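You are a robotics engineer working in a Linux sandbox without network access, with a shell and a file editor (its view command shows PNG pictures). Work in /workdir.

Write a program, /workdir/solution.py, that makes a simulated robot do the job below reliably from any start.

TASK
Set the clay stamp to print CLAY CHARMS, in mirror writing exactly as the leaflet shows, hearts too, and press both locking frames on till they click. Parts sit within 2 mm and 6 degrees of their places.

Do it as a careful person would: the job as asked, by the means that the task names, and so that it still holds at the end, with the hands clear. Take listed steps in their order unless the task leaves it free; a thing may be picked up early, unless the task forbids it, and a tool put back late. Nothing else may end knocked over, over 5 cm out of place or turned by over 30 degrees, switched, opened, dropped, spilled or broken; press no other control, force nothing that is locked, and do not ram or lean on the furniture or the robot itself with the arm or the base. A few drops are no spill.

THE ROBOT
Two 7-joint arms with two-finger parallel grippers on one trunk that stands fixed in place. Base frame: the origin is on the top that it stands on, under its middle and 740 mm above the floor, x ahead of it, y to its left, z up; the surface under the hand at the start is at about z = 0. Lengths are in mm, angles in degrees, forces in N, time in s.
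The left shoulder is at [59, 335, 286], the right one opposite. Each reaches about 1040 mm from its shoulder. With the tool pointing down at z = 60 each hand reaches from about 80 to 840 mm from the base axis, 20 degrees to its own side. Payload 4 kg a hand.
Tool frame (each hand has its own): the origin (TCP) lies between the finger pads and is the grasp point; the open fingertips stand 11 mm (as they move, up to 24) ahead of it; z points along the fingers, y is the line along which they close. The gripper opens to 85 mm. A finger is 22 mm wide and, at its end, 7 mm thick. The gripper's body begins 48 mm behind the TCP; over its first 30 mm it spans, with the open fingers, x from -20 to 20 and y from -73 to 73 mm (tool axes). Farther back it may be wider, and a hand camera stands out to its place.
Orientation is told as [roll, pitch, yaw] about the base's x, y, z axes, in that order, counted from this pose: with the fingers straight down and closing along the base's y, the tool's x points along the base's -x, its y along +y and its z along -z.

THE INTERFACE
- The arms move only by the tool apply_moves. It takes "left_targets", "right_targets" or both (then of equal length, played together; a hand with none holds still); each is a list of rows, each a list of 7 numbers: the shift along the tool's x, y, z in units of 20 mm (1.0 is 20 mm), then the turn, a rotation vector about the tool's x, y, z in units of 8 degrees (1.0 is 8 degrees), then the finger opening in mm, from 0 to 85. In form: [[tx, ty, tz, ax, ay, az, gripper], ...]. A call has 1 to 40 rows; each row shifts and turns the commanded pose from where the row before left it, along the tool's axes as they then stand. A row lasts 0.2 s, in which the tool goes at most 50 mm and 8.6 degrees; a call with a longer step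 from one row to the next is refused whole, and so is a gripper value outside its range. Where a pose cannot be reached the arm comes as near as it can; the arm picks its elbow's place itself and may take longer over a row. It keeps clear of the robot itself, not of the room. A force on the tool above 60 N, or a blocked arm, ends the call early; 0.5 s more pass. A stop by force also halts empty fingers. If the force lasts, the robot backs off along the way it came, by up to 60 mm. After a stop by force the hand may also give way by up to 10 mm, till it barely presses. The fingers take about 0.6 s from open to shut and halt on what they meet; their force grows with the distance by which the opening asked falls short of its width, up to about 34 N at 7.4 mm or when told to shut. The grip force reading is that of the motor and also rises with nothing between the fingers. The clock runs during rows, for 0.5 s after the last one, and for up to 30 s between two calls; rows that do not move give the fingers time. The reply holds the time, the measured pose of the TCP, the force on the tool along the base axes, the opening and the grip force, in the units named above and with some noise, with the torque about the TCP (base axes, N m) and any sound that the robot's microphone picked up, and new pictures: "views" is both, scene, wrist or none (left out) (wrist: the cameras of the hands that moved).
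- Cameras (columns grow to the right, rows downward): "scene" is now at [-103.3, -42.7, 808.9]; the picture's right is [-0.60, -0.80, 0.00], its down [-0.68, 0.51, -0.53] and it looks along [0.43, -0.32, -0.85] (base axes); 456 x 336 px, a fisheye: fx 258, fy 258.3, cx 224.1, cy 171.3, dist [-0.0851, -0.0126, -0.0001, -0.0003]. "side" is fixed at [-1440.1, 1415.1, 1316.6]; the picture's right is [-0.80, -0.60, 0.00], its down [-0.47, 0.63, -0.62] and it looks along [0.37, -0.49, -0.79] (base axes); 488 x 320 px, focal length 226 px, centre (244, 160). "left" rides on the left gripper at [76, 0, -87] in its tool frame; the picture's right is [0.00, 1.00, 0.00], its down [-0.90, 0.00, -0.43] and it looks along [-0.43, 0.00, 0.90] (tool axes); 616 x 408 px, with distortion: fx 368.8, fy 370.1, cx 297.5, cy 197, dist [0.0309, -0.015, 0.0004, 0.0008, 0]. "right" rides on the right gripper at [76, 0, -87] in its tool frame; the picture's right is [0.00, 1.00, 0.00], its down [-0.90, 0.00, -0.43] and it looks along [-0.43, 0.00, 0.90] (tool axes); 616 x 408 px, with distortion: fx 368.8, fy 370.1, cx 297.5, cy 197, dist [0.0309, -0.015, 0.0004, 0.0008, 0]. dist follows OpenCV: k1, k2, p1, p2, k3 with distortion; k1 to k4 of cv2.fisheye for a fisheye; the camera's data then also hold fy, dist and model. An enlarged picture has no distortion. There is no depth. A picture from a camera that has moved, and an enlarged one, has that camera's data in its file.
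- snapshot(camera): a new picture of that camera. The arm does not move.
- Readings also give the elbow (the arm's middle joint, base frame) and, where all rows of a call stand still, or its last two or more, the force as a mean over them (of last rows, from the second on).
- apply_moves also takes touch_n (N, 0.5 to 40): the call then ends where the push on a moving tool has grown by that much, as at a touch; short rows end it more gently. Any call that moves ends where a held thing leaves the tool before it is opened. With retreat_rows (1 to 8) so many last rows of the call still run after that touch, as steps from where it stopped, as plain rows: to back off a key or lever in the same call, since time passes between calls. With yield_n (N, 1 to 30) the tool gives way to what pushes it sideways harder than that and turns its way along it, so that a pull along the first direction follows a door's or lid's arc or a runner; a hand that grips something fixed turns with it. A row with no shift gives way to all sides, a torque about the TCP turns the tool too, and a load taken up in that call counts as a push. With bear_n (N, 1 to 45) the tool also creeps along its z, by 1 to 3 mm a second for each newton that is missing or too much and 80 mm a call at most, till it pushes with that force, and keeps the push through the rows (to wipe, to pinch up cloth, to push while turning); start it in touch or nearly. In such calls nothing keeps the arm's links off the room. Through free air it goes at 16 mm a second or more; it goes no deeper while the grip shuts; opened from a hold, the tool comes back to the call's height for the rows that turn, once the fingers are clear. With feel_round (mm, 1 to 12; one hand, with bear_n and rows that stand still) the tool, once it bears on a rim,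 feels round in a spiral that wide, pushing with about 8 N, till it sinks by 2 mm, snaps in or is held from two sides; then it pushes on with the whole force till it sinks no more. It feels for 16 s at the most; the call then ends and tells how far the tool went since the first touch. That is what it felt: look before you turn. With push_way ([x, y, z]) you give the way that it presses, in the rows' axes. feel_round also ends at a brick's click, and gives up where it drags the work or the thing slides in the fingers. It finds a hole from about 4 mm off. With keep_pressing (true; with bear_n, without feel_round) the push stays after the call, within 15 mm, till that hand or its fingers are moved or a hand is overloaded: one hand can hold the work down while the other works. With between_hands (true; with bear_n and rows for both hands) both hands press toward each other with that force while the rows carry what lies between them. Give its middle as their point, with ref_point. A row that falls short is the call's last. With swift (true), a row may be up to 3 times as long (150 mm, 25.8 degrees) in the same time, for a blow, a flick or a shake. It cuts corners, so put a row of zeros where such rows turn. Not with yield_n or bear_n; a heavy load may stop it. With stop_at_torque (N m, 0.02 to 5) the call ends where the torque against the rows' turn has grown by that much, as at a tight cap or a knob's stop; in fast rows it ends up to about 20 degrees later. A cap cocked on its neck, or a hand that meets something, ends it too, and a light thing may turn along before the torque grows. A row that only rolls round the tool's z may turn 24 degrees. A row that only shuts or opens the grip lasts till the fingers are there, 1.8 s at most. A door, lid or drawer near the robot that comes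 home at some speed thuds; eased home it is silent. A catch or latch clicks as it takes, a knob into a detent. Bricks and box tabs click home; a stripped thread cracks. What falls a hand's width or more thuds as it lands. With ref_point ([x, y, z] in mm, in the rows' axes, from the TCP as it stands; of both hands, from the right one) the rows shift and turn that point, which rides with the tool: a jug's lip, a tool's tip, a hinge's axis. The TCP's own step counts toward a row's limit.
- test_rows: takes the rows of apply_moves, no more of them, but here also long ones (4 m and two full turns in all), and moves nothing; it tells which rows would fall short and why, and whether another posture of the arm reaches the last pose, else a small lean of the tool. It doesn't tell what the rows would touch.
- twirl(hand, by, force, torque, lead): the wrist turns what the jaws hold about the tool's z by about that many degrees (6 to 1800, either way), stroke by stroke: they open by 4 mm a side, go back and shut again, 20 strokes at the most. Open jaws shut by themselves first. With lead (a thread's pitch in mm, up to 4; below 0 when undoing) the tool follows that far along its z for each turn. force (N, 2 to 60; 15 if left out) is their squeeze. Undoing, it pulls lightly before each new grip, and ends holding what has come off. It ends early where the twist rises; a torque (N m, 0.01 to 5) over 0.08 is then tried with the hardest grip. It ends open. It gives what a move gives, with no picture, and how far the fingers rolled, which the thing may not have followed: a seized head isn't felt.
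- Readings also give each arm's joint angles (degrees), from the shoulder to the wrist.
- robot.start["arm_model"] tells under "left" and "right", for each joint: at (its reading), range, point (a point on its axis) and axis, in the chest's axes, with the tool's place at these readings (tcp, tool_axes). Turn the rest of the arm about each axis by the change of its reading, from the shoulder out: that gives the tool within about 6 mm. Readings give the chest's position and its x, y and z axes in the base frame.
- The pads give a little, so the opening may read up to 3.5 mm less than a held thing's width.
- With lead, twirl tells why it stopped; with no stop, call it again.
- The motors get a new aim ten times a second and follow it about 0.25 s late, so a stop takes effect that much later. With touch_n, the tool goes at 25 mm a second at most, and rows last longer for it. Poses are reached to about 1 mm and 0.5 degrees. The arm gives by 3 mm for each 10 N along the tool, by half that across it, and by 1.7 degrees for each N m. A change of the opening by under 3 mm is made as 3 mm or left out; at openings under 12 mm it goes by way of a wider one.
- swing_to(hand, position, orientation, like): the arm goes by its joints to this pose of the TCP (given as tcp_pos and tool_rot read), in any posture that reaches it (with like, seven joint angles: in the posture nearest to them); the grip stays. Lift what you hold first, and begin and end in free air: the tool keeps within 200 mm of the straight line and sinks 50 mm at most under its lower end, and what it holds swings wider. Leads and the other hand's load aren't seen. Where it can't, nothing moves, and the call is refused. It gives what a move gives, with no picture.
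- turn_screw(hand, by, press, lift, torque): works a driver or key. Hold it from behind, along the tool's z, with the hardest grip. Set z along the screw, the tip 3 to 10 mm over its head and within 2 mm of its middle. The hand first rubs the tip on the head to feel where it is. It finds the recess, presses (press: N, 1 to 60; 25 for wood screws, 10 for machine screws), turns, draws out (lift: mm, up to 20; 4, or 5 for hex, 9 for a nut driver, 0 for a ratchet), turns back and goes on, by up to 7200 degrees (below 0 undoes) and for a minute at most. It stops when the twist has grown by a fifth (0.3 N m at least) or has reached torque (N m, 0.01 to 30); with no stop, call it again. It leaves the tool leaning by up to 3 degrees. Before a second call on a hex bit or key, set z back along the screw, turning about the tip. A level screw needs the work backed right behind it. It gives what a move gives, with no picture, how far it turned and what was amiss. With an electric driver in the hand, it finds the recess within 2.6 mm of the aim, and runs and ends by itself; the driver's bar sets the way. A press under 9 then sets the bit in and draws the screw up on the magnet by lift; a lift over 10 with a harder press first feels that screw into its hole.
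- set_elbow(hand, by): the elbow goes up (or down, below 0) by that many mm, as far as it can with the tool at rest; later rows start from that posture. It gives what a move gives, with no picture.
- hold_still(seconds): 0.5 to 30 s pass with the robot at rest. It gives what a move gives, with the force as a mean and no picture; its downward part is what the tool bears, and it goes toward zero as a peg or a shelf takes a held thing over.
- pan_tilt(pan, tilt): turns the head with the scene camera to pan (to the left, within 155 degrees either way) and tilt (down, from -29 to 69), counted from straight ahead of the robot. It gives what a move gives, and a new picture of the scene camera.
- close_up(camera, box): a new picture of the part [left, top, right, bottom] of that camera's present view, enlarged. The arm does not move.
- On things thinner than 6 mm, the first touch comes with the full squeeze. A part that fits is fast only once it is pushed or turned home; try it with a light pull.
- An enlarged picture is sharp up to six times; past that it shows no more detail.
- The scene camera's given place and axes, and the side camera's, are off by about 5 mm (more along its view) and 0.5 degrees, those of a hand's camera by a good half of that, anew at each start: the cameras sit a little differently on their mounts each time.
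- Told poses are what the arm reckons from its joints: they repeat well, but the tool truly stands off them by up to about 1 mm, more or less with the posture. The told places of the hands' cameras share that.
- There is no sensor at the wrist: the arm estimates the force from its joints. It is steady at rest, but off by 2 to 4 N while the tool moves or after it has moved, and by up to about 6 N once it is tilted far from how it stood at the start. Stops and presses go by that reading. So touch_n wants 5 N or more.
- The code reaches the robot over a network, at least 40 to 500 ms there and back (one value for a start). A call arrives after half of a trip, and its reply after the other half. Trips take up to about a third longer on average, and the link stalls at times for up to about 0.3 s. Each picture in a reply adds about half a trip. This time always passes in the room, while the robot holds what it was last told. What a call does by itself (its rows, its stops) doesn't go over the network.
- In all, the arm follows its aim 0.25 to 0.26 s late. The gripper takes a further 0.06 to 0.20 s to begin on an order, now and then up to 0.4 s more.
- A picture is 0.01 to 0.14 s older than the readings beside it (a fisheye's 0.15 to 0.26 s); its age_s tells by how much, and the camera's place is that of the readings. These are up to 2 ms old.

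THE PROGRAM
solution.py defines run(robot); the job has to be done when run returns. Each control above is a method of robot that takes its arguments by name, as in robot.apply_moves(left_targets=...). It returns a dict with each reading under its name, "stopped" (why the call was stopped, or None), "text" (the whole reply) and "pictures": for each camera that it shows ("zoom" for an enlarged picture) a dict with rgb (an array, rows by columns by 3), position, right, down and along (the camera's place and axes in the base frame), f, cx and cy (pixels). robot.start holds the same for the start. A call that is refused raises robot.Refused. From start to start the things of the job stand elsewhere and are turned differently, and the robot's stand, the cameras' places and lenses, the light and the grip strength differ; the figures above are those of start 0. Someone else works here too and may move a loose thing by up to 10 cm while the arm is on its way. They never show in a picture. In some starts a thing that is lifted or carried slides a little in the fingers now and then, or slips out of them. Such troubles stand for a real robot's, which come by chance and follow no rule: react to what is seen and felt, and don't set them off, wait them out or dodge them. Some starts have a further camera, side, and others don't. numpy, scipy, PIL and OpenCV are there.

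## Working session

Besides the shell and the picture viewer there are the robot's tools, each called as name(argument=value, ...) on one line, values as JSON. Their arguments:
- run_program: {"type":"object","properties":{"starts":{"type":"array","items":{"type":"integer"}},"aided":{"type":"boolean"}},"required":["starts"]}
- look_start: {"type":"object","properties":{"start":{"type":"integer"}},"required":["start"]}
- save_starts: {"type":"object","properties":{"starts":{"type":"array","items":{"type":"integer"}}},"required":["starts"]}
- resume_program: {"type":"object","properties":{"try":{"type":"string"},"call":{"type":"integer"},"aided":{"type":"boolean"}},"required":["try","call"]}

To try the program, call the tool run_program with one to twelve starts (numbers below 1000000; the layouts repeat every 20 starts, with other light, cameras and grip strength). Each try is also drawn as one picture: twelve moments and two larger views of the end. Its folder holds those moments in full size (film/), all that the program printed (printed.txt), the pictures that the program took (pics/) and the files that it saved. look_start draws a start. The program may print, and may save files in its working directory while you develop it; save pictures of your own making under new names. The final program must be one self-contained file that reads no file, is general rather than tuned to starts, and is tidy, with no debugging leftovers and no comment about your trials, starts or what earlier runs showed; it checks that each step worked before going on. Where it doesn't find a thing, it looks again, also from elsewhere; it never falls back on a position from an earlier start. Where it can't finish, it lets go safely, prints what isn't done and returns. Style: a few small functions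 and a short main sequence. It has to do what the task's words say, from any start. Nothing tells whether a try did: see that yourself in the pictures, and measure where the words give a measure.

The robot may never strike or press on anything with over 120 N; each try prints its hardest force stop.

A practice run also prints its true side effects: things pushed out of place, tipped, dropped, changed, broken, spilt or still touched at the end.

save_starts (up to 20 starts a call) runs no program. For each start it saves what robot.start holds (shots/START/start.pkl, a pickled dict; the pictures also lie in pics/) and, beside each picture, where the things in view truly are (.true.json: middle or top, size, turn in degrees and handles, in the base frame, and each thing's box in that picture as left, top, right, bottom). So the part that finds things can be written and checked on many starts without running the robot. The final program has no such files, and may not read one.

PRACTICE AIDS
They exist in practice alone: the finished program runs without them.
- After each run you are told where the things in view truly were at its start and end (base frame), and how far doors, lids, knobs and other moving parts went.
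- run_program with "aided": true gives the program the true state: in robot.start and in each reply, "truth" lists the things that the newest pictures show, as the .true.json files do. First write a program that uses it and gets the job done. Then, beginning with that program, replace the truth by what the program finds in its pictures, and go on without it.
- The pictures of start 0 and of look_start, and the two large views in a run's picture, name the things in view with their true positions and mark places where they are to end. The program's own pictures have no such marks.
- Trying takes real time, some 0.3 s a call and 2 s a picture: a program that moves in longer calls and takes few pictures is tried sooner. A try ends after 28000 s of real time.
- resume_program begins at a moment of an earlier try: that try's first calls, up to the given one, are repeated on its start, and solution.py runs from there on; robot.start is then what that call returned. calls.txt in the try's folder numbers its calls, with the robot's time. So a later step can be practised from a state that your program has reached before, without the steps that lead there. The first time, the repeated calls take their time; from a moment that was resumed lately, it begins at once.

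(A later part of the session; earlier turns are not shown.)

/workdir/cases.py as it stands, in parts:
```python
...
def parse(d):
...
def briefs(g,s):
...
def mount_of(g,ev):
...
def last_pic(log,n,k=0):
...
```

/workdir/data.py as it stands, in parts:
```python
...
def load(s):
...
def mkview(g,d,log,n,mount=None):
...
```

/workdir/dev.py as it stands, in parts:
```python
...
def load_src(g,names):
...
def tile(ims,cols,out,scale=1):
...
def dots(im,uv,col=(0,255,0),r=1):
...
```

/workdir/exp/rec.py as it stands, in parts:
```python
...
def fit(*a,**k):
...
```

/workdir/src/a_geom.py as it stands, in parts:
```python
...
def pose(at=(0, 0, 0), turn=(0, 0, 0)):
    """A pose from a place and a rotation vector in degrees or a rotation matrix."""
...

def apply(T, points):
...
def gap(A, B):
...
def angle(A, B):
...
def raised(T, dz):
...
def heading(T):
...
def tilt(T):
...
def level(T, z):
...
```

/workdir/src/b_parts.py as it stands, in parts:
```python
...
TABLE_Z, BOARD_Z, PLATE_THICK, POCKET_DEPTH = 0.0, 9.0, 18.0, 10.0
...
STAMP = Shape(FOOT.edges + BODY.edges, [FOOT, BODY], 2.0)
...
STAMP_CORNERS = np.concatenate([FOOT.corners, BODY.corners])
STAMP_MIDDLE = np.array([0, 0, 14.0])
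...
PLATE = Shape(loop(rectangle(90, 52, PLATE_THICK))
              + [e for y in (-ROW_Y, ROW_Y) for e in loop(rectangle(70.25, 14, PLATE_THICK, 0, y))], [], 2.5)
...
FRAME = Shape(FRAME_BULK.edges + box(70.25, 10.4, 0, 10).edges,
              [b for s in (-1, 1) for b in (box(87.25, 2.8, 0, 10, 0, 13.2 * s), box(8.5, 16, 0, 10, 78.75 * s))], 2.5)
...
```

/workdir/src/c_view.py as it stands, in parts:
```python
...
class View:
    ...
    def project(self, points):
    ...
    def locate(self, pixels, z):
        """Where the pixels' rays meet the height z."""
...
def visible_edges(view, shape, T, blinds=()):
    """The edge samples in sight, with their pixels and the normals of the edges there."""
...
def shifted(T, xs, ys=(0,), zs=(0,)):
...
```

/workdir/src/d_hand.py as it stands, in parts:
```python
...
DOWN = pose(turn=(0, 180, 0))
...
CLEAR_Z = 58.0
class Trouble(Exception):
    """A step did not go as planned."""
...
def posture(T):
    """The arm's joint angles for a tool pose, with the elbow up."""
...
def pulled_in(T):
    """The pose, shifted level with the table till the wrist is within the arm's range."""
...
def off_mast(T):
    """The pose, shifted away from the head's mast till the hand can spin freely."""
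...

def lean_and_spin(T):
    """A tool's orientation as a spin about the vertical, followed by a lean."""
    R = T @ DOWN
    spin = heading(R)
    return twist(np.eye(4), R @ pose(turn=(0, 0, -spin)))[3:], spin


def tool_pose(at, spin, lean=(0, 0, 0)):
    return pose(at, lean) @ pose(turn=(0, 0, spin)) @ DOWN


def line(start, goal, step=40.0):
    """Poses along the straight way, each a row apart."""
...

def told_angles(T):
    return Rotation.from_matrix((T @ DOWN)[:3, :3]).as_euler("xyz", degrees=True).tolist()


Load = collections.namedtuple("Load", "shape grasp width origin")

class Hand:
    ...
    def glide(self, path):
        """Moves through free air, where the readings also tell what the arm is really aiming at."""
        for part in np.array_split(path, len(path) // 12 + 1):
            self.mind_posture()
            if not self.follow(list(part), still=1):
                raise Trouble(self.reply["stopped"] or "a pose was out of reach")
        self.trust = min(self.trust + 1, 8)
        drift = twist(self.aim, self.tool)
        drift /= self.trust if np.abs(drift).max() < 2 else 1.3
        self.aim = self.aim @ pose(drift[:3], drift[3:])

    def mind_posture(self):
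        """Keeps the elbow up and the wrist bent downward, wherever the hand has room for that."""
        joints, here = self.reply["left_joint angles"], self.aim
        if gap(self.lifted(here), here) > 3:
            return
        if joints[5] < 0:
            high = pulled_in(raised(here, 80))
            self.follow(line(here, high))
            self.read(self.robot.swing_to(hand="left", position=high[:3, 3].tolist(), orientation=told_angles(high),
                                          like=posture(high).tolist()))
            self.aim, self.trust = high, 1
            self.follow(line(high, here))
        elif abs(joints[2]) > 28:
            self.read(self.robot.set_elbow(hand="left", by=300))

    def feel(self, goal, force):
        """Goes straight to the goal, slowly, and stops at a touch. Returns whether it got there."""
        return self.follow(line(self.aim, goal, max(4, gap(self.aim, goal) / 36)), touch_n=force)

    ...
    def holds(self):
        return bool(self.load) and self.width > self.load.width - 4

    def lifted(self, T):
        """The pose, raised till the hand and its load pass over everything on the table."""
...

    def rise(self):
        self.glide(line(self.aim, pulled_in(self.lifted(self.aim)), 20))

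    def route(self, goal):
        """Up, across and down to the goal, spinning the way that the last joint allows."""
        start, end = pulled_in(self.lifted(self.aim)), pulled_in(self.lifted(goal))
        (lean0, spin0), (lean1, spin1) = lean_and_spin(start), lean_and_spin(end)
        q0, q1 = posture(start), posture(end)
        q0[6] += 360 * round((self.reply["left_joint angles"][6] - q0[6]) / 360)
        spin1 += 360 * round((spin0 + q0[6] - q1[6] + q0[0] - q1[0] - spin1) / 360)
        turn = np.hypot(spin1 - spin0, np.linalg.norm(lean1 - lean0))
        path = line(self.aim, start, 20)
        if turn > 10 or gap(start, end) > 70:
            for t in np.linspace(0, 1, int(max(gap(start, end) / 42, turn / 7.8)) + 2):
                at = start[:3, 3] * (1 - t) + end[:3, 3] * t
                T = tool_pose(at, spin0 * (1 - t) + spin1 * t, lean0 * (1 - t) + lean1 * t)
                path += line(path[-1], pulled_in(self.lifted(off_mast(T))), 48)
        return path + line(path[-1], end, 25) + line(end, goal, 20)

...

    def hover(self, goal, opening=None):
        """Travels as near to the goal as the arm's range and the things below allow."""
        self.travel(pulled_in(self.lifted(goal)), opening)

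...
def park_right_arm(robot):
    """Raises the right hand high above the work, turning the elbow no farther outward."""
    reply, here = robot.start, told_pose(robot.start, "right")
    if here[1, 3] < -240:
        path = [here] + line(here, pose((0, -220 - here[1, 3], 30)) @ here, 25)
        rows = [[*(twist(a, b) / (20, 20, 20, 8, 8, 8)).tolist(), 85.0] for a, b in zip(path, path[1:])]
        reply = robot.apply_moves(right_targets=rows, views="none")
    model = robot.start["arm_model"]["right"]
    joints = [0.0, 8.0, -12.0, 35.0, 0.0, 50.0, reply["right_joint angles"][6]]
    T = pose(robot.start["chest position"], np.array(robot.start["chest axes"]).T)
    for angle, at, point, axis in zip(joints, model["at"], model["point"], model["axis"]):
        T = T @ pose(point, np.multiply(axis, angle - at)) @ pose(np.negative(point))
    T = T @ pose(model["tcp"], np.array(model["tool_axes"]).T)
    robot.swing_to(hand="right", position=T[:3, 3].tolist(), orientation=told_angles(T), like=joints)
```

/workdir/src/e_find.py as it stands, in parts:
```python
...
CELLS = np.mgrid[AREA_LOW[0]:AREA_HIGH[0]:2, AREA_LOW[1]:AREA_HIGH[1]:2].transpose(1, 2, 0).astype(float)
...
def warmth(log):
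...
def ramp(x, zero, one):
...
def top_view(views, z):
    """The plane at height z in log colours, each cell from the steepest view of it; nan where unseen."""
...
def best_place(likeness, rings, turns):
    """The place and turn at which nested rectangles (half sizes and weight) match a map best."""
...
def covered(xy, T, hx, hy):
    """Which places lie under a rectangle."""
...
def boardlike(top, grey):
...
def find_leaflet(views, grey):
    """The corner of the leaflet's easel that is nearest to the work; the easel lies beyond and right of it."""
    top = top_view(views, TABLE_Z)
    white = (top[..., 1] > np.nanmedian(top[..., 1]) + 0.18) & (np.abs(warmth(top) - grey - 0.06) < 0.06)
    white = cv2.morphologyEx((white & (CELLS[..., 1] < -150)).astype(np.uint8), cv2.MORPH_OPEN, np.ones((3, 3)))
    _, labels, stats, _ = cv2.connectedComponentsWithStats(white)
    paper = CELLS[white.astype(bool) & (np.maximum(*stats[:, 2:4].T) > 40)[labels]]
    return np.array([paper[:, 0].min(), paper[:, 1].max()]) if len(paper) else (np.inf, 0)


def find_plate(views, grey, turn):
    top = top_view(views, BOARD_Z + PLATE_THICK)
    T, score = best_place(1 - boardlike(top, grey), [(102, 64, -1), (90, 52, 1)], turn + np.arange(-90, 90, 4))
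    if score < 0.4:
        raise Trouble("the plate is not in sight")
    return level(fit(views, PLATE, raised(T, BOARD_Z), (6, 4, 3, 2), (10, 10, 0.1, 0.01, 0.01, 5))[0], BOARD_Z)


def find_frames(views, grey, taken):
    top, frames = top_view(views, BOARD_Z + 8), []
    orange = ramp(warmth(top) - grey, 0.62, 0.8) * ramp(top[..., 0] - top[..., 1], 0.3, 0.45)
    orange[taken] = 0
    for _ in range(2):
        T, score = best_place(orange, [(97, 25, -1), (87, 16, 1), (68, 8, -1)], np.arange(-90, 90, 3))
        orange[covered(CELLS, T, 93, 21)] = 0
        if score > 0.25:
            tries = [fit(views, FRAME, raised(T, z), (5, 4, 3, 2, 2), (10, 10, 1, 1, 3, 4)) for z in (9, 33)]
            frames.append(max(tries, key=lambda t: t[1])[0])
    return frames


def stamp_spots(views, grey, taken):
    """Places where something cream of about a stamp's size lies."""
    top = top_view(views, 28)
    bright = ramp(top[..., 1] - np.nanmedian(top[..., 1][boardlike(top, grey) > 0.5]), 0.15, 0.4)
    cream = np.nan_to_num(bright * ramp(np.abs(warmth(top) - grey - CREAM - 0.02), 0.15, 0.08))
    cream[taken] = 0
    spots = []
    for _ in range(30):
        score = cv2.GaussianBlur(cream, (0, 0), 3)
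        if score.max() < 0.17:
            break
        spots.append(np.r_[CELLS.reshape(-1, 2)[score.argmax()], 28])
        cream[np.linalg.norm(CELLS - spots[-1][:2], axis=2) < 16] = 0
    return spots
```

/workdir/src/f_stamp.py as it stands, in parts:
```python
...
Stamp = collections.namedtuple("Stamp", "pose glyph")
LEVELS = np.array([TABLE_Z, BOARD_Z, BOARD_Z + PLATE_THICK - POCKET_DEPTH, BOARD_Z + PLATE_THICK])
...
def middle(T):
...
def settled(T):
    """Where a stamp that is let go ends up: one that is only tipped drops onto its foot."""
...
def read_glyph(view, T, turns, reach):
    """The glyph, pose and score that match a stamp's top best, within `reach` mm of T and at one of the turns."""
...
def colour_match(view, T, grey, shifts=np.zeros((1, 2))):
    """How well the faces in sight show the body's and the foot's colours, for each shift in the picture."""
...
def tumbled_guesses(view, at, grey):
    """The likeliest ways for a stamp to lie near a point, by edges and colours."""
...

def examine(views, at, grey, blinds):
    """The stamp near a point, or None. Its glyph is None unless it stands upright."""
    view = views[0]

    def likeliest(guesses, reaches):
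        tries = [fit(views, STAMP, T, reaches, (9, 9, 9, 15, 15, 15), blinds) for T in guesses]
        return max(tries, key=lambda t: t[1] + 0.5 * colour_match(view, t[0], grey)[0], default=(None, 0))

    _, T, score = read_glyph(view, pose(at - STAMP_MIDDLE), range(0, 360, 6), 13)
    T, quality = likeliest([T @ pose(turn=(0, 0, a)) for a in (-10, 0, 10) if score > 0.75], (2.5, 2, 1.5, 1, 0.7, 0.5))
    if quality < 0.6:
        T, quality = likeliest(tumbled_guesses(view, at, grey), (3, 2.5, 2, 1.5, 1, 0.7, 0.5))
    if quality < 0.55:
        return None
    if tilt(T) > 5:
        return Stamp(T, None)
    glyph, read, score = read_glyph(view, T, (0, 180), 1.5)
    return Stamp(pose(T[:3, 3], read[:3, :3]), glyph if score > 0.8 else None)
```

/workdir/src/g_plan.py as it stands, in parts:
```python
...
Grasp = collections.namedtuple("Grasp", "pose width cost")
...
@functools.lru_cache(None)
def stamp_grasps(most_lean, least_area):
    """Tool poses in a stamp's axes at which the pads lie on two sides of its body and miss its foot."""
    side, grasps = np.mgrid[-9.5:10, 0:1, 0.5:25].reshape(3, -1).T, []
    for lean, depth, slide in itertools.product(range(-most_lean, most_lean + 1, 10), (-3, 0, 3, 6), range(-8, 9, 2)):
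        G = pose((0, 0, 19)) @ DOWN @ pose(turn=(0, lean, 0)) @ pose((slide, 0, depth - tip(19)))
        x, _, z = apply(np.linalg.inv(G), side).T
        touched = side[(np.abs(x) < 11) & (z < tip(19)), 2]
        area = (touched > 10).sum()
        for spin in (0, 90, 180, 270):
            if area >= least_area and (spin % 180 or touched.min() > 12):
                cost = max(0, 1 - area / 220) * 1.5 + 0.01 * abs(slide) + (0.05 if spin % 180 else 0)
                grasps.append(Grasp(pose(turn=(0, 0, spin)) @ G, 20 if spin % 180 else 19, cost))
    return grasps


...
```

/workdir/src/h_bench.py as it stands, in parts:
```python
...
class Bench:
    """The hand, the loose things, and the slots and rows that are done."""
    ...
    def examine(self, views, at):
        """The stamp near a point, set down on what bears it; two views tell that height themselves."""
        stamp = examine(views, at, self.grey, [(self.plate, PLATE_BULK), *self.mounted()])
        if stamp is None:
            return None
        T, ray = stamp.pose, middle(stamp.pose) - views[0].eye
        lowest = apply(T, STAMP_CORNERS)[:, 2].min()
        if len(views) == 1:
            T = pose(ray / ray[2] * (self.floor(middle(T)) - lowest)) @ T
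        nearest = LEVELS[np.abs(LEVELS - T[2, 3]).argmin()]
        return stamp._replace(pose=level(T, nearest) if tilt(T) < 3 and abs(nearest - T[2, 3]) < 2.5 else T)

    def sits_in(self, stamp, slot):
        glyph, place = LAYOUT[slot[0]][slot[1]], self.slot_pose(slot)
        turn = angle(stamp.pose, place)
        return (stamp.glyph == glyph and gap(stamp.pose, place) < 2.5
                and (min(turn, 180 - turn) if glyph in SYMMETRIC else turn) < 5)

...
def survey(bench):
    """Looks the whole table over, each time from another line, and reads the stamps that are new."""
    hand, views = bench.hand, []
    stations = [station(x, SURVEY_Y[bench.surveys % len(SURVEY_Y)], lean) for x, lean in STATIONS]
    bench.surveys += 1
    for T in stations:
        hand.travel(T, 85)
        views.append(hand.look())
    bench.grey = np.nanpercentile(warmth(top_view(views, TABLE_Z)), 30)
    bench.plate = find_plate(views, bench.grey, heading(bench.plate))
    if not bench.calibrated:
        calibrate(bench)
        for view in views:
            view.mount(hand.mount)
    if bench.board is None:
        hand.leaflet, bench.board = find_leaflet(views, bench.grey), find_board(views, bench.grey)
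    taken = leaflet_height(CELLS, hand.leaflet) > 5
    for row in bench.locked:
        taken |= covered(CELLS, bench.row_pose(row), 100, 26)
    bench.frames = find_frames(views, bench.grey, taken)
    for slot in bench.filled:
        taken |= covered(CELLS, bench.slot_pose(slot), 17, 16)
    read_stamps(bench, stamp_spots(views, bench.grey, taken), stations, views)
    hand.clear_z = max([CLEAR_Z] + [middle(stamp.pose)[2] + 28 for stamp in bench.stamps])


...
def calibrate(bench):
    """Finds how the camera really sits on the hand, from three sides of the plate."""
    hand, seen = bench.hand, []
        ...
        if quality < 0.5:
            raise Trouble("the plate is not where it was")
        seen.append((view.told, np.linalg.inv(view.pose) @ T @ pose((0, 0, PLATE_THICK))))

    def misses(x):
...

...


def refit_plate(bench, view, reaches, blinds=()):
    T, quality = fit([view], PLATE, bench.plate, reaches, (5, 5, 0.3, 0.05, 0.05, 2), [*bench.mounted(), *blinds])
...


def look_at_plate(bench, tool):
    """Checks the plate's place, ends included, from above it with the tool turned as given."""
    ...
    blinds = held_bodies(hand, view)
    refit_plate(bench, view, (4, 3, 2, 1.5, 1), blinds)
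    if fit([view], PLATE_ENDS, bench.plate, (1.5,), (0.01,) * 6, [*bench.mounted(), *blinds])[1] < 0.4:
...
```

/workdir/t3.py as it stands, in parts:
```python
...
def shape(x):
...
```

```bash
cd /workdir && cp -r src src_v1 && python - <<'E'
import re
def sub(f,a,b,cnt=1):
    s=open(f).read(); assert s.count(a)>=1,(f,a); open(f,'w').write(s.replace(a,b) if cnt==0 else s.replace(a,b,cnt))

# ---- stamps: first view alone, then depth from both
f='src/f_stamp.py'
s=open(f).read(); i=s.index('def examine(')
s=s[:i]+'''def examine(views, at, grey, blinds):
    """The stamp near a point, or None. Its glyph is None unless it stands upright. A second view tells its depth."""
    view, free = views[0], (9, 9, 9, 15, 15, 15)

    def likeliest(guesses, reaches):
        tries = [fit([view], STAMP, T, reaches, free, blinds) for T in guesses]
        return max(tries, key=lambda t: t[1] + 0.5 * colour_match(view, t[0], grey)[0], default=(None, 0))

    _, T, score = read_glyph(view, pose(at - STAMP_MIDDLE), range(0, 360, 6), 13)
    T, quality = likeliest([T @ pose(turn=(0, 0, a)) for a in (-10, 0, 10) if score > 0.75], (2.5, 2, 1.5, 1, 0.7, 0.5))
    if quality < 0.6:
        T, quality = likeliest(tumbled_guesses(view, at, grey), (3, 2.5, 2, 1.5, 1, 0.7, 0.5))
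    if quality > 0.5 and len(views) > 1:
        along_ray = [pose((middle(T) - view.eye) * k) @ T for k in np.linspace(-0.15, 0.15, 21)]
        T, quality = best_fit(views, STAMP, along_ray, (1.5, 1, 0.7, 0.5), free, blinds)
    if quality < 0.55:
        return None
    if tilt(T) > 5:
        return Stamp(T, None)
    glyph, read, score = read_glyph(view, T, (0, 180), 1.5)
    return Stamp(pose(T[:3, 3], read[:3, :3]), glyph if score > 0.8 else None)
'''
open(f,'w').write(s)
E
cat > t24.py <<'E'
from cases import *
load_src(globals(),'abcdefgh')
def brief(T): return '(%.1f %.1f %.1f h%.1f t%.1f)'%(*T[:3,3],heading(T),tilt(T))
_bf=best_fit; Q=[0]
def best_fit(*a,**k):
    r=_bf(*a,**k); Q[0]=r[1]; return r
for d in sys.argv[2:]:
    log=pickle.load(open(d+'/log.pkl','rb')); ev=parse(d); mount=mount_of(globals(),ev)
    b=Bench.__new__(Bench); b.filled=set(); b.locked=set(); b.board=pose((470,-40,0)); b.grey=None; slot=None
    for n,what,rest in ev:
        if what=='survey':
            b.plate=briefs(globals(),rest)[0][0]
            if b.grey is None:
                idx=[i for i in range(len(log)) if log[i][0]=='close_up'][:4]
                b.grey=np.nanpercentile(warmth(top_view([mkview(globals(),d,log,i,mount) for i in idx],0)),30)
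        if what=='plan_stamp': slot=eval(rest[:6])
        if what=='seated' and rest.startswith('True') and n<420: b.filled.add(slot)
        if what=='examine' and rest.startswith('2'):
            old=float(rest[-4:])
            if old>float(sys.argv[1]): continue
            views=[mkview(globals(),d,log,last_pic(log,n,k),mount) for k in (1,0)]
            c=np.array(views[0].rgb.shape[1::-1])/2; at=views[0].locate(c,23)
            if covered(at[:2],b.plate,92,54): at=views[0].locate(c,41)
            f=set(b.filled); 
            if at[2]>30: b.filled.discard(slot)
            Q[0]=0; t=time.time(); r=b.examine(views,at); b.filled=f
            print(d[-7:],n,rest[2:],'=>',r and (r.glyph,brief(r.pose)),'%.2f %.1fs'%(Q[0],time.time()-t))
E
OMP_NUM_THREADS=1 python t24.py 0.72 runs/017_start0 runs/017_start1 runs/017_start2 runs/017_start4 runs/017_start5 runs/017_start19 runs/017_start18
```

```text
_start0 73 ('Y', '(747.6 -131.3 9.0 h-66.5 t0.0)') q0.68 => ('Y', '(747.6 -131.3 9.0 h-66.6 t0.0)') 0.69 0.7s
_start0 90 ('Y', '(325.7 -99.1 9.0 h-92.7 t0.0)') q0.64 => ('Y', '(325.6 -99.1 9.0 h-92.7 t0.0)') 0.65 0.8s
_start0 416 ('S', '(531.0 -13.1 28.0 h179.9 t4.2)') q0.66 => ('S', '(528.3 -12.8 17.0 h179.6 t0.0)') 0.79 1.0s
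_start0 436 ('S', '(531.3 -13.6 27.0 h179.8 t0.0)') q0.66 => ('S', '(528.9 -13.3 17.0 h-0.1 t0.0)') 0.84 1.0s
_start0 457 ('S', '(531.4 -13.6 27.0 h179.7 t0.0)') q0.61 => ('S', '(529.0 -13.3 17.0 h-0.3 t0.0)') 0.83 1.0s
_start0 486 ('S', '(531.0 -13.2 28.2 h179.5 t4.7)') q0.67 => ('S', '(529.2 -13.1 17.0 h-0.6 t0.0)') 0.84 1.0s
_start0 506 None q0.56 => ('S', '(529.5 -13.1 17.0 h-0.2 t0.0)') 0.82 1.1s
_start1 110 ('A', '(595.4 -92.9 9.0 h-35.9 t0.0)') q0.71 => ('A', '(595.4 -92.8 9.0 h-35.9 t0.0)') 0.72 0.9s
_start1 133 (None, '(289.3 123.0 6.9 h159.0 t45.3)') q0.56 => (None, '(289.3 123.0 7.0 h159.0 t45.2)') 0.56 3.1s
_start1 148 ('L', '(325.2 -4.9 9.0 h-29.7 t0.0)') q0.61 => ('L', '(325.2 -4.8 9.0 h-29.7 t0.0)') 0.63 0.9s
_start1 264 ('R', '(262.6 73.7 9.0 h92.4 t0.0)') q0.59 => ('R', '(262.6 73.7 9.0 h92.4 t0.0)') 0.60 0.9s
_start1 388 ('S', '(532.1 -18.0 27.0 h-179.8 t0.0)') q0.64 => ('S', '(530.7 -17.7 17.0 h0.1 t0.0)') 0.87 1.0s
_start1 407 (None, '(515.6 -18.0 33.2 h89.3 t51.1)') q0.65 => ('S', '(530.3 -18.0 17.0 h-0.0 t0.0)') 0.85 1.1s
_start1 434 (None, '(517.5 -18.3 33.6 h-0.7 t41.0)') q0.63 => ('S', '(529.1 -17.7 16.3 h0.1 t3.1)') 0.85 1.1s
_start1 463 None q0.53 => ('S', '(530.3 -18.3 17.0 h0.5 t0.0)') 0.72 1.2s
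_start1 478 (None, '(518.9 -18.1 34.6 h89.3 t46.5)') q0.63 => ('S', '(530.5 -18.1 17.0 h0.1 t0.0)') 0.86 1.1s
_start2 74 ('Y', '(744.1 -148.7 9.0 h167.7 t0.0)') q0.70 => ('Y', '(744.1 -148.7 9.0 h167.6 t0.0)') 0.70 0.8s
_start2 127 ('L', '(294.4 -179.5 9.0 h29.8 t0.0)') q0.61 => ('L', '(294.4 -179.6 9.0 h30.0 t0.0)') 0.62 0.7s
_start2 149 ('C', '(230.4 -38.2 9.0 h145.2 t0.0)') q0.61 => ('C', '(230.4 -38.1 9.0 h145.2 t0.0)') 0.61 0.9s
_start2 170 ('*', '(270.2 82.6 9.0 h-93.3 t0.0)') q0.72 => ('*', '(270.2 82.6 9.0 h-93.2 t0.0)') 0.72 0.9s
_start2 219 ('M', '(586.1 -53.3 9.0 h77.3 t0.0)') q0.65 => ('M', '(586.7 -53.5 9.0 h77.2 t0.0)') 0.64 0.9s
_start2 285 ('H', '(805.1 15.9 9.0 h161.8 t0.0)') q0.59 => ('H', '(805.1 15.9 9.0 h161.8 t0.0)') 0.61 1.0s
_start2 318 ('C', '(136.2 -46.7 9.0 h-8.2 t0.0)') q0.63 => ('C', '(136.2 -46.7 9.0 h-8.3 t0.0)') 0.63 0.8s
_start2 429 (None, '(416.5 -14.1 27.0 h90.6 t0.0)') q0.59 => ('C', '(412.0 -15.1 19.6 h-179.7 t1.6)') 0.56 1.2s
_start2 450 (None, '(420.9 -15.0 20.9 h-178.8 t25.6)') q0.65 => ('C', '(411.8 -14.6 17.0 h-179.1 t0.0)') 0.86 0.8s
_start2 468 ('C', '(324.3 -25.1 9.0 h180.0 t0.0)') q0.63 => ('C', '(324.3 -25.3 9.0 h-179.7 t0.0)') 0.63 1.0s
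_start4 408 None q0.59 => ('S', '(528.7 -13.7 17.0 h0.1 t0.0)') 0.73 1.0s
_start4 425 (None, '(530.2 -15.1 27.1 h-179.6 t5.9)') q0.60 => ('S', '(528.4 -13.6 17.0 h-0.0 t0.0)') 0.79 1.0s
_start4 444 ('S', '(530.2 -14.4 27.9 h179.6 t3.8)') q0.61 => ('S', '(528.5 -14.4 17.0 h-0.1 t0.0)') 0.84 1.1s
_start4 474 ('S', '(530.6 -14.2 28.2 h-179.9 t3.3)') q0.63 => ('S', '(528.8 -13.6 17.0 h-0.1 t0.0)') 0.87 1.1s
_start4 494 ('S', '(531.4 -14.6 27.0 h-0.4 t0.0)') q0.62 => ('S', '(529.2 -13.9 17.0 h-0.5 t0.0)') 0.89 1.0s
_start5 284 None q0.46 => (None, '(490.1 -8.5 22.3 h-178.9 t36.0)') 0.72 3.0s
_start5 300 None q0.52 => (None, '(490.1 -8.6 23.0 h-178.9 t36.0)') 0.81 3.3s
_start5 319 (None, '(493.0 -8.7 27.3 h-178.9 t50.3)') q0.63 => (None, '(490.1 -8.6 23.0 h-178.9 t35.8)') 0.80 3.1s
_start5 334 ('R', '(615.2 40.6 9.0 h-150.0 t0.0)') q0.72 => ('R', '(615.2 40.6 9.0 h-150.0 t0.0)') 0.73 1.0s
start19 185 ('C', '(123.9 -53.8 9.0 h-42.6 t0.0)') q0.72 => ('C', '(123.9 -53.8 9.0 h-42.7 t0.0)') 0.71 0.9s
start19 316 None q0.55 => ('H', '(782.2 40.3 9.0 h54.3 t0.0)') 0.57 1.0s
start18 102 ('*', '(648.2 180.2 0.0 h-90.2 t0.0)') q0.70 => ('*', '(648.2 180.2 0.0 h-90.2 t0.0)') 0.71 0.6s
start18 127 None q0.51 => None 0.49 0.8s
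start18 189 None q0.51 => None 0.53 0.8s
```

```bash
cd /workdir && cat > t25.py <<'E'
from cases import *
load_src(globals(),'abcdefgh')
ims=[]
for s,n in ((1,133),(1,264),(19,316),(18,127),(18,189),(2,285)):
    d='runs/017_start%d'%s
    log=pickle.load(open(d+'/log.pkl','rb')); ev=parse(d); mount=mount_of(globals(),ev)
    views=[mkview(globals(),d,log,last_pic(log,n,k),mount) for k in (1,0)]
    c=np.array(views[0].rgb.shape[1::-1])/2; at=views[0].locate(c,23)
    g,T,score=read_glyph(views[0], pose(at - STAMP_MIDDLE), range(0, 360, 6), 13)
    T,q=best_fit(views[:1],STAMP,[T @ pose(turn=(0, 0, a)) for a in (-10, 0, 10)],(2.5,2,1.5,1,.7,.5),(9,9,9,15,15,15))
    print(s,n,g,'%.2f %.2f'%(score,q),T[:3,3],tilt(T),[fit([v],STAMP,T,(0.5,),(.01,)*6)[1] for v in views],read_glyph(views[0],T,(0,180),1.5)[::2])
    for v in views:
        im=np.ascontiguousarray(v.rgb.astype(np.uint8)); dots(im,visible_edges(v,STAMP,T)[1],(0,255,0),1)
        u,w=v.project(middle(T)).astype(int); u=np.clip(u,150,466); w=np.clip(w,150,258); ims.append(im[w-150:w+150,u-150:u+150])
tile(ims,4,'m1.png')
E
python t25.py
```

```text
1 133 L 0.77 0.27 [296.62 143.93   9.38] 1.9125910404281727 [0.28385117650032043, 0.1979067623615265] ('L', 0.7710321545600891)
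1 264 R 0.94 0.90 [262.73  73.96   9.8 ] 0.154615341098796 [0.8994004726409912, 0.10385730117559433] ('R', 0.946429967880249)
19 316 H 0.95 0.80 [782.23  40.26   9.8 ] 0.04239330030327248 [0.8063710927963257, 0.3085324466228485] ('H', 0.9644825458526611)
18 127 Y 0.88 0.87 [882.66 -24.5   10.4 ] 0.6637627288313102 [0.8747503161430359, 0.06834721565246582] ('Y', 0.8853826522827148)
18 189 Y 0.88 0.87 [882.47 -24.62  10.34] 0.628001322528068 [0.8647371530532837, 0.08352023363113403] ('Y', 0.8816030621528625)
2 285 H 0.95 0.92 [805.15  16.06   9.86] 0.29324273933117934 [0.9212797284126282, 0.14672799408435822] ('H', 0.9483180046081543)
```

View /workdir/m1.png

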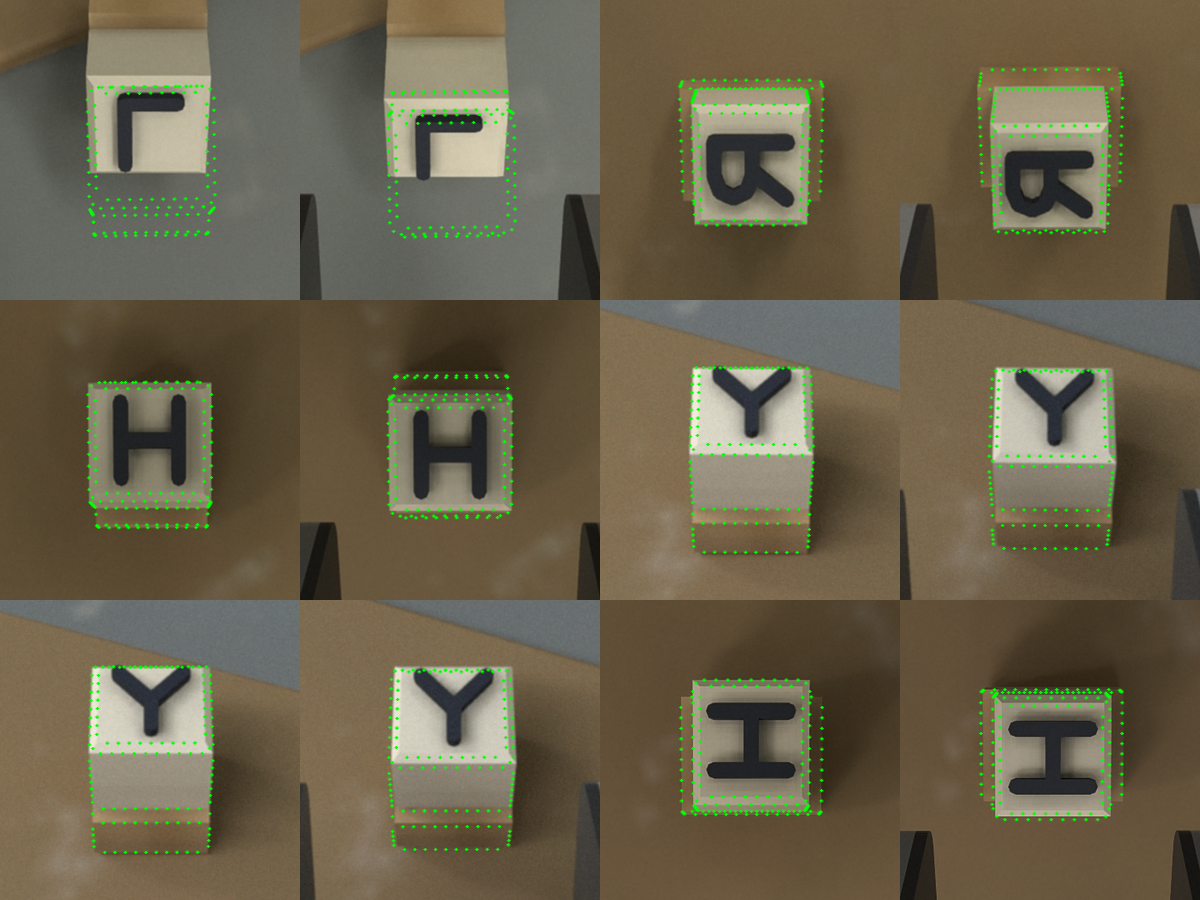

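```bash
cd /workdir && cat > ed.py <<'E'
def sub(f,a,b):
    f='/workdir/src/'+f if '/' not in f else f
    s=open(f).read(); assert s.count(a)==1,(f,s.count(a),a); open(f,'w').write(s.replace(a,b))
def between(f,a,b,new):
    f='/workdir/src/'+f if '/' not in f else f
    s=open(f).read(); i=s.index(a); j=s.index(b,i+1) if b else len(s); open(f,'w').write(s[:i]+new+s[j:])
E
python - <<'E'
from ed import *
sub('f_stamp.py','along_ray, (1.5, 1, 0.7, 0.5), free','along_ray, (1.5, 1.2, 1.2), free')

# ---------------- hand
between('d_hand.py','def lean_and_spin','def tool_pose','')
between('d_hand.py','def told_angles','Load =','''def tool_at(start, side, joints):
    """The tool's pose at these joint angles."""
    model = start["arm_model"][side]
    T = pose(start["chest position"], np.array(start["chest axes"]).T)
    for now, then, point, axis in zip(joints, model["at"], model["point"], model["axis"]):
        T = T @ pose(point, np.multiply(axis, now - then)) @ pose(np.negative(point))
    return T @ pose(model["tcp"], np.array(model["tool_axes"]).T)


''')
sub('d_hand.py','"shape grasp width origin"','"shape grasp width home"')
sub('d_hand.py','''            self.mind_posture()
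''','''            self.mind_elbow()
''')
between('d_hand.py','    def mind_posture','    def feel','''    def mind_elbow(self):
        """Keeps the elbow up, wherever the hand has room for that."""
        if abs(self.reply["left_joint angles"][2]) > 28 and gap(self.lifted(self.aim), self.aim) < 3:
            self.read(self.robot.set_elbow(hand="left", by=300))

''')
sub('d_hand.py','return bool(self.load) and self.width > self.load.width - 4','return bool(self.load) and self.width > 12')
between('d_hand.py','    def rise','    def hover','''    def rise(self):
        high = pulled_in(self.lifted(self.aim))
        if gap(self.aim, high) > 1:
            self.glide(line(self.aim, high, 20))

    def travel(self, goal, opening=None):
        """Up, across and down to the goal. A long way across turns every joint evenly."""
        self.rise()
        self.opening = self.opening if opening is None else opening
        path, end = [self.aim], pulled_in(self.lifted(goal))
        if gap(self.aim, end) > 70 or angle(self.aim, end) > 10:
            first, last = np.array(self.reply["left_joint angles"]), posture(end)
            for joints in np.linspace(first, last, int(np.abs(last - first).max() / 6) + 2)[1:-1]:
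                T = tool_at(self.robot.start, "left", joints)
                path += line(path[-1], pulled_in(self.lifted(off_mast(T))), 48)
        self.glide(path[1:] + line(path[-1], end, 25) + line(end, goal, 20))

''')
between('d_hand.py','    model = robot.start["arm_model"]["right"]',None,'''    joints = [0.0, 8.0, -12.0, 35.0, 0.0, 50.0, reply["right_joint angles"][6]]
    T = tool_at(robot.start, "right", joints)
    angles = Rotation.from_matrix((T @ DOWN)[:3, :3]).as_euler("xyz", degrees=True)
    robot.swing_to(hand="right", position=T[:3, 3].tolist(), orientation=angles.tolist(), like=joints)
''')

# ---------------- finding
sub('e_find.py','''    white = cv2.morphologyEx((white & (CELLS[..., 1] < -150)).astype(np.uint8), cv2.MORPH_OPEN, np.ones((3, 3)))
''','''    white &= (CELLS[..., 0] > 300) & (CELLS[..., 1] < -150)
    white = cv2.morphologyEx(white.astype(np.uint8), cv2.MORPH_OPEN, np.ones((3, 3)))
''')
between('e_find.py','def find_plate','def stamp_spots','''def find_plate(views, grey, turn):
    """The plate's rough pose, turned by less than a right angle from the given heading."""
    top = top_view(views, BOARD_Z + PLATE_THICK)
    T, score = best_place(1 - boardlike(top, grey), [(102, 64, -1), (90, 52, 1)], turn + np.arange(-90, 90, 4))
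    if score < 0.3:
        raise Trouble("the plate is not in sight")
    return raised(T, BOARD_Z)


def find_frames(views, grey, taken, floor):
    """The rough poses of the frames that lie outside the taken cells, each on the floor at its place."""
    top, frames = top_view(views, BOARD_Z + 12), []
    orange = ramp(warmth(top) - grey, 0.62, 0.8) * ramp(top[..., 0] - top[..., 1], 0.3, 0.45)
    orange[taken] = 0
    for _ in range(2):
        T, score = best_place(orange, [(97, 25, -1), (87, 16, 1), (68, 8, -1)], np.arange(-90, 90, 3))
        orange[covered(CELLS, T, 93, 21)] = 0
        if score > 0.25:
            guesses = shifted(raised(T, floor(T[:3, 3])), (-6, 0, 6), (-5, 0, 5))
            frames.append(best_fit(views, FRAME, guesses, (4, 3, 2, 2), (10, 10, 1, 1, 3, 4))[0])
    return frames


''')

# ---------------- grasps
sub('g_plan.py','''def stamp_grasps(most_lean, least_area):
    """Tool poses in a stamp's axes at which the pads lie on two sides of its body and miss its foot."""
''','''def stamp_grasps(most_lean, least_area, spins=(0, 90, 180, 270)):
    """Tool poses in a stamp's axes at which the pads lie on two sides or edges of its body and miss its foot."""
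''')
sub('g_plan.py','''        for spin in (0, 90, 180, 270):
            if area >= least_area and (spin % 180 or touched.min() > 12):
                cost = max(0, 1 - area / 220) * 1.5 + 0.01 * abs(slide) + (0.05 if spin % 180 else 0)
                grasps.append(Grasp(pose(turn=(0, 0, spin)) @ G, 20 if spin % 180 else 19, cost))
''','''        for spin in spins:
            if area >= least_area and (spin % 180 == 90 or touched.min() > 12):
                cost = max(0, 1 - area / 220) * 1.5 + 0.01 * abs(slide) + (0.05 if spin % 180 else 0)
                width = round(np.abs(pose(turn=(0, 0, spin))[:2, 1]) @ (20, 19))
                grasps.append(Grasp(pose(turn=(0, 0, spin)) @ G, width, cost))
''')

# ---------------- bench
between('h_bench.py','''        T, ray = stamp.pose, middle''','    def sits_in','''        T, ray = stamp.pose, middle(stamp.pose) - views[-1].eye
        lowest = apply(T, STAMP_CORNERS)[:, 2].min()
        floor = self.floor(middle(T)) if len(views) == 1 else LEVELS[np.abs(LEVELS - lowest).argmin()]
        if len(views) == 1 or abs(floor - lowest) < 3:
            T = pose(ray / ray[2] * (floor - lowest)) @ T
        return stamp._replace(pose=settled(T) if tilt(T) < 4 else T)

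''')
sub('h_bench.py','''    bench.plate = find_plate(views, bench.grey, heading(bench.plate))
    if not bench.calibrated:
''','''    guesses = [*shifted(find_plate(views, bench.grey, heading(bench.plate)), (-5, 0, 5), (-5, 0, 5)), bench.plate]
    fit_plate(bench, views, guesses, (4, 3, 2, 2))
    if not bench.calibrated:
''')
sub('h_bench.py','find_frames(views, bench.grey, taken)','find_frames(views, bench.grey, taken, bench.floor)')
sub('h_bench.py','''    hand.clear_z = max([CLEAR_Z] + [middle(stamp.pose)[2] + 28 for stamp in bench.stamps])
''','''    tops = [middle(stamp.pose)[2] + 16 for stamp in bench.stamps] + [T[2, 3] + 28 for T in bench.frames]
    hand.clear_z = max([CLEAR_Z] + [top + 12 for top in tops])
''')
between('h_bench.py','def refit_plate','def look_at_plate','''def fit_plate(bench, views, guesses, reaches, blinds=()):
    """Takes the plate's pose from the guess that fits best, each with what stands on the plate in the way."""
    mounted = [(np.linalg.inv(bench.plate) @ T, solid) for T, solid in bench.mounted()]
    tries = [fit(views, PLATE, guess, reaches, (6, 6, 0.3, 0.05, 0.05, 3),
                 [*((guess @ T, solid) for T, solid in mounted), *blinds]) for guess in guesses]
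    T, quality = max(tries, key=lambda found: found[1])
    if quality < 0.45:
        raise Trouble("the plate is not where it was")
    bench.plate = level(T, T[2, 3])


''')
sub('h_bench.py','refit_plate(bench, view, (4, 3, 2, 1.5, 1), blinds)','fit_plate(bench, [view], shifted(bench.plate, (-4, 0, 4), (-3, 0, 3)), (3, 2, 1.5, 1), blinds)')
sub('h_bench.py','''        raise Trouble("the plate is not where it was")
    return view''','''        raise Trouble("the plate is not where it was")''')
E
tail -22 src/h_bench.py; grep -n "survey" runs/017_start19/detail.txt runs/017_start3/detail.txt runs/017_start5/detail.txt runs/017_start2/detail.txt| sed 's/stamps.*frames/frames/' | cut -c1-220
```

```text
def fit_plate(bench, views, guesses, reaches, blinds=()):
    """Takes the plate's pose from the guess that fits best, each with what stands on the plate in the way."""
    mounted = [(np.linalg.inv(bench.plate) @ T, solid) for T, solid in bench.mounted()]
    tries = [fit(views, PLATE, guess, reaches, (6, 6, 0.3, 0.05, 0.05, 3),
                 [*((guess @ T, solid) for T, solid in mounted), *blinds]) for guess in guesses]
    T, quality = max(tries, key=lambda found: found[1])
    if quality < 0.45:
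        raise Trouble("the plate is not where it was")
    bench.plate = level(T, T[2, 3])


def look_at_plate(bench, tool):
    """Checks the plate's place, ends included, from above it with the tool turned as given."""
    hand = bench.hand
    camera_side = np.r_[(tool @ CAMERA)[:2, 3] - apply(tool, (0, 0, 100))[:2], 0]
    at = bench.plate[:3, 3] + 25 * camera_side / np.linalg.norm(camera_side) + (0, 0, 115)
    hand.hover(pose(at, tool[:3, :3]))
    view = hand.look()
    blinds = held_bodies(hand, view)
    fit_plate(bench, [view], shifted(bench.plate, (-4, 0, 4), (-3, 0, 3)), (3, 2, 1.5, 1), blinds)
    if fit([view], PLATE_ENDS, bench.plate, (1.5,), (0.01,) * 6, [*bench.mounted(), *blinds])[1] < 0.4:
        raise Trouble("the plate is not where it was")
runs/017_start19/detail.txt:20:#52 p25 101s survey plate (470.5 -36.9 9.0 h-179.9 t0.0) frames ['(469.7 72.8 8.7 h-0.0 t0.2)', '(378.5 -170.1 8.6 h18.1 t0.5)'] leaflet [ 644. -196.]
runs/017_start19/detail.txt:158:#341 p105 673s survey plate (469.6 -36.9 9.0 h180.0 t0.0) frames ['(469.7 72.7 8.8 h0.0 t0.2)', '(378.4 -170.6 8.8 h17.9 t0.6)'] leaflet [ 644. -196.]
runs/017_start19/detail.txt:211:#445 p139 901s survey plate (470.5 -37.4 9.0 h180.0 t0.0) frames ['(469.8 72.8 9.1 h0.1 t0.8)', '(469.4 -63.5 32.9 h0.1 t1.0)'] leaflet [ 644. -196.]
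runs/017_start19/detail.txt:258:#522 p177 1034s survey plate (468.8 -37.9 9.0 h177.1 t0.0) frames ['(471.6 -10.0 8.9 h-0.2 t1.3)'] leaflet [ 644. -196.]
runs/017_start19/detail.txt:268:#546 p190 1079s survey plate (469.4 -36.6 9.0 h-180.0 t0.0) frames ['(471.5 -19.0 8.9 h-0.8 t0.9)'] leaflet [ 644. -196.]
runs/017_start19/detail.txt:284:#572 p207 1144s survey plate (469.6 -37.4 9.0 h180.0 t0.0) frames ['(471.4 -7.3 9.2 h0.9 t0.6)'] leaflet [ 644. -196.]
runs/017_start3/detail.txt:23:#48 p28 64s survey plate (520.0 -40.0 9.0 h179.9 t0.0) frames ['(520.9 70.5 9.6 h-0.1 t0.6)', '(462.7 -154.3 9.6 h7.9 t0.4)'] leaflet [ 680. -212.]
runs/017_start3/detail.txt:150:#285 p88 538s survey plate (520.6 -40.1 9.0 h-179.9 t0.0) frames ['(520.7 70.2 9.4 h0.1 t0.3)', '(462.2 -154.5 9.3 h8.1 t0.8)'] leaflet [ 680. -212.]
runs/017_start3/detail.txt:224:#441 p132 835s survey plate (521.7 -40.4 9.0 h180.0 t0.0) frames ['(521.2 70.1 9.1 h0.5 t1.2)', '(463.5 -155.0 9.6 h7.7 t0.9)'] leaflet [ 680. -212.]
runs/017_start3/detail.txt:236:#468 p145 880s survey plate (521.7 -40.2 9.0 h179.9 t0.0) frames ['(521.4 70.1 9.5 h-0.1 t0.3)', '(462.9 -154.9 9.4 h7.7 t0.4)'] leaflet [ 680. -212.]
runs/017_start3/detail.txt:278:#543 p177 1011s survey plate (521.2 -40.4 9.0 h179.9 t0.0) frames ['(521.0 70.1 9.5 h0.2 t0.6)', '(525.2 -75.8 9.2 h-1.4 t2.3)'] leaflet [ 680. -212.]
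runs/017_start3/detail.txt:294:#569 p194 1051s survey plate (521.8 -40.5 9.0 h179.9 t0.0) frames ['(521.1 70.2 9.0 h0.4 t1.3)', '(525.9 -66.9 32.5 h-0.1 t0.9)'] leaflet [ 680. -212.]
runs/017_start5/detail.txt:17:#44 p22 70s survey plate (473.3 -35.6 9.0 h-178.8 t0.0) frames ['(471.6 74.7 9.1 h1.2 t0.4)', '(440.4 -184.0 9.0 h52.7 t4.9)'] leaflet [ 642. -208.]
runs/017_start5/detail.txt:130:#278 p81 489s survey plate (474.3 -34.9 9.0 h-178.7 t0.0) frames ['(471.6 74.5 9.0 h1.3 t0.7)', '(441.4 -182.3 9.1 h51.7 t3.2)'] leaflet [ 642. -208.]
runs/017_start5/detail.txt:135:#296 p88 537s survey plate (474.6 -35.2 9.0 h-178.7 t0.0) frames ['(471.7 74.5 9.4 h1.2 t0.8)', '(440.7 -184.6 8.5 h52.2 t4.1)'] leaflet [ 642. -208.]
runs/017_start5/detail.txt:141:#314 p96 578s survey plate (474.5 -35.1 9.0 h-178.7 t0.0) frames ['(471.9 74.6 9.1 h1.1 t0.5)', '(440.7 -184.3 8.9 h52.5 t4.8)'] leaflet [ 642. -208.]
runs/017_start5/detail.txt:230:#495 p152 897s survey plate (474.2 -33.6 9.0 h179.7 t0.0) frames ['(472.1 74.6 9.0 h1.3 t0.5)', '(477.1 -70.1 9.1 h0.9 t0.6)'] leaflet [ 642. -208.]
runs/017_start5/detail.txt:246:#522 p169 944s survey plate (474.9 -35.1 9.0 h-178.9 t0.0) frames ['(471.7 74.8 9.3 h1.4 t1.0)', '(477.7 -61.4 33.0 h1.2 t1.1)'] leaflet [ 642. -208.]
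runs/017_start2/detail.txt:16:#49 p21 74s survey plate (470.5 -40.0 9.0 h-179.7 t0.0) frames ['(470.9 69.4 8.9 h-0.2 t0.3)', '(535.3 -183.8 9.1 h-20.9 t1.1)'] leaflet [ 646. -212.]
runs/017_start2/detail.txt:202:#395 p116 655s survey plate (472.3 -41.3 9.0 h179.6 t0.0) frames ['(471.7 68.5 9.1 h0.1 t0.3)', '(473.9 -76.9 9.1 h-0.8 t1.1)'] leaflet [ 646. -212.]
runs/017_start2/detail.txt:219:#425 p135 715s survey plate (471.7 -42.0 9.0 h-179.8 t0.0) frames ['(470.2 69.0 9.3 h-0.2 t0.6)', '(471.4 -67.7 32.7 h-0.0 t2.9)'] leaflet [ 646. -212.]
runs/017_start2/detail.txt:226:#446 p143 758s survey plate (471.8 -41.2 9.0 h179.7 t0.0) frames ['(471.2 69.4 8.9 h-0.3 t0.4)', '(474.3 -67.1 32.8 h-0.1 t0.6)'] leaflet [ 646. -212.]
runs/017_start2/detail.txt:289:#553 p194 910s survey plate (471.4 -39.5 9.0 h178.2 t0.0) frames ['(571.2 77.0 9.7 h-3.6 t0.4)'] leaflet [ 646. -212.]
runs/017_start2/detail.txt:316:#601 p215 988s survey plate (471.8 -42.1 9.0 h-179.8 t0.0) frames ['(472.9 -11.6 8.7 h0.8 t1.6)'] leaflet [ 646. -212.]
```

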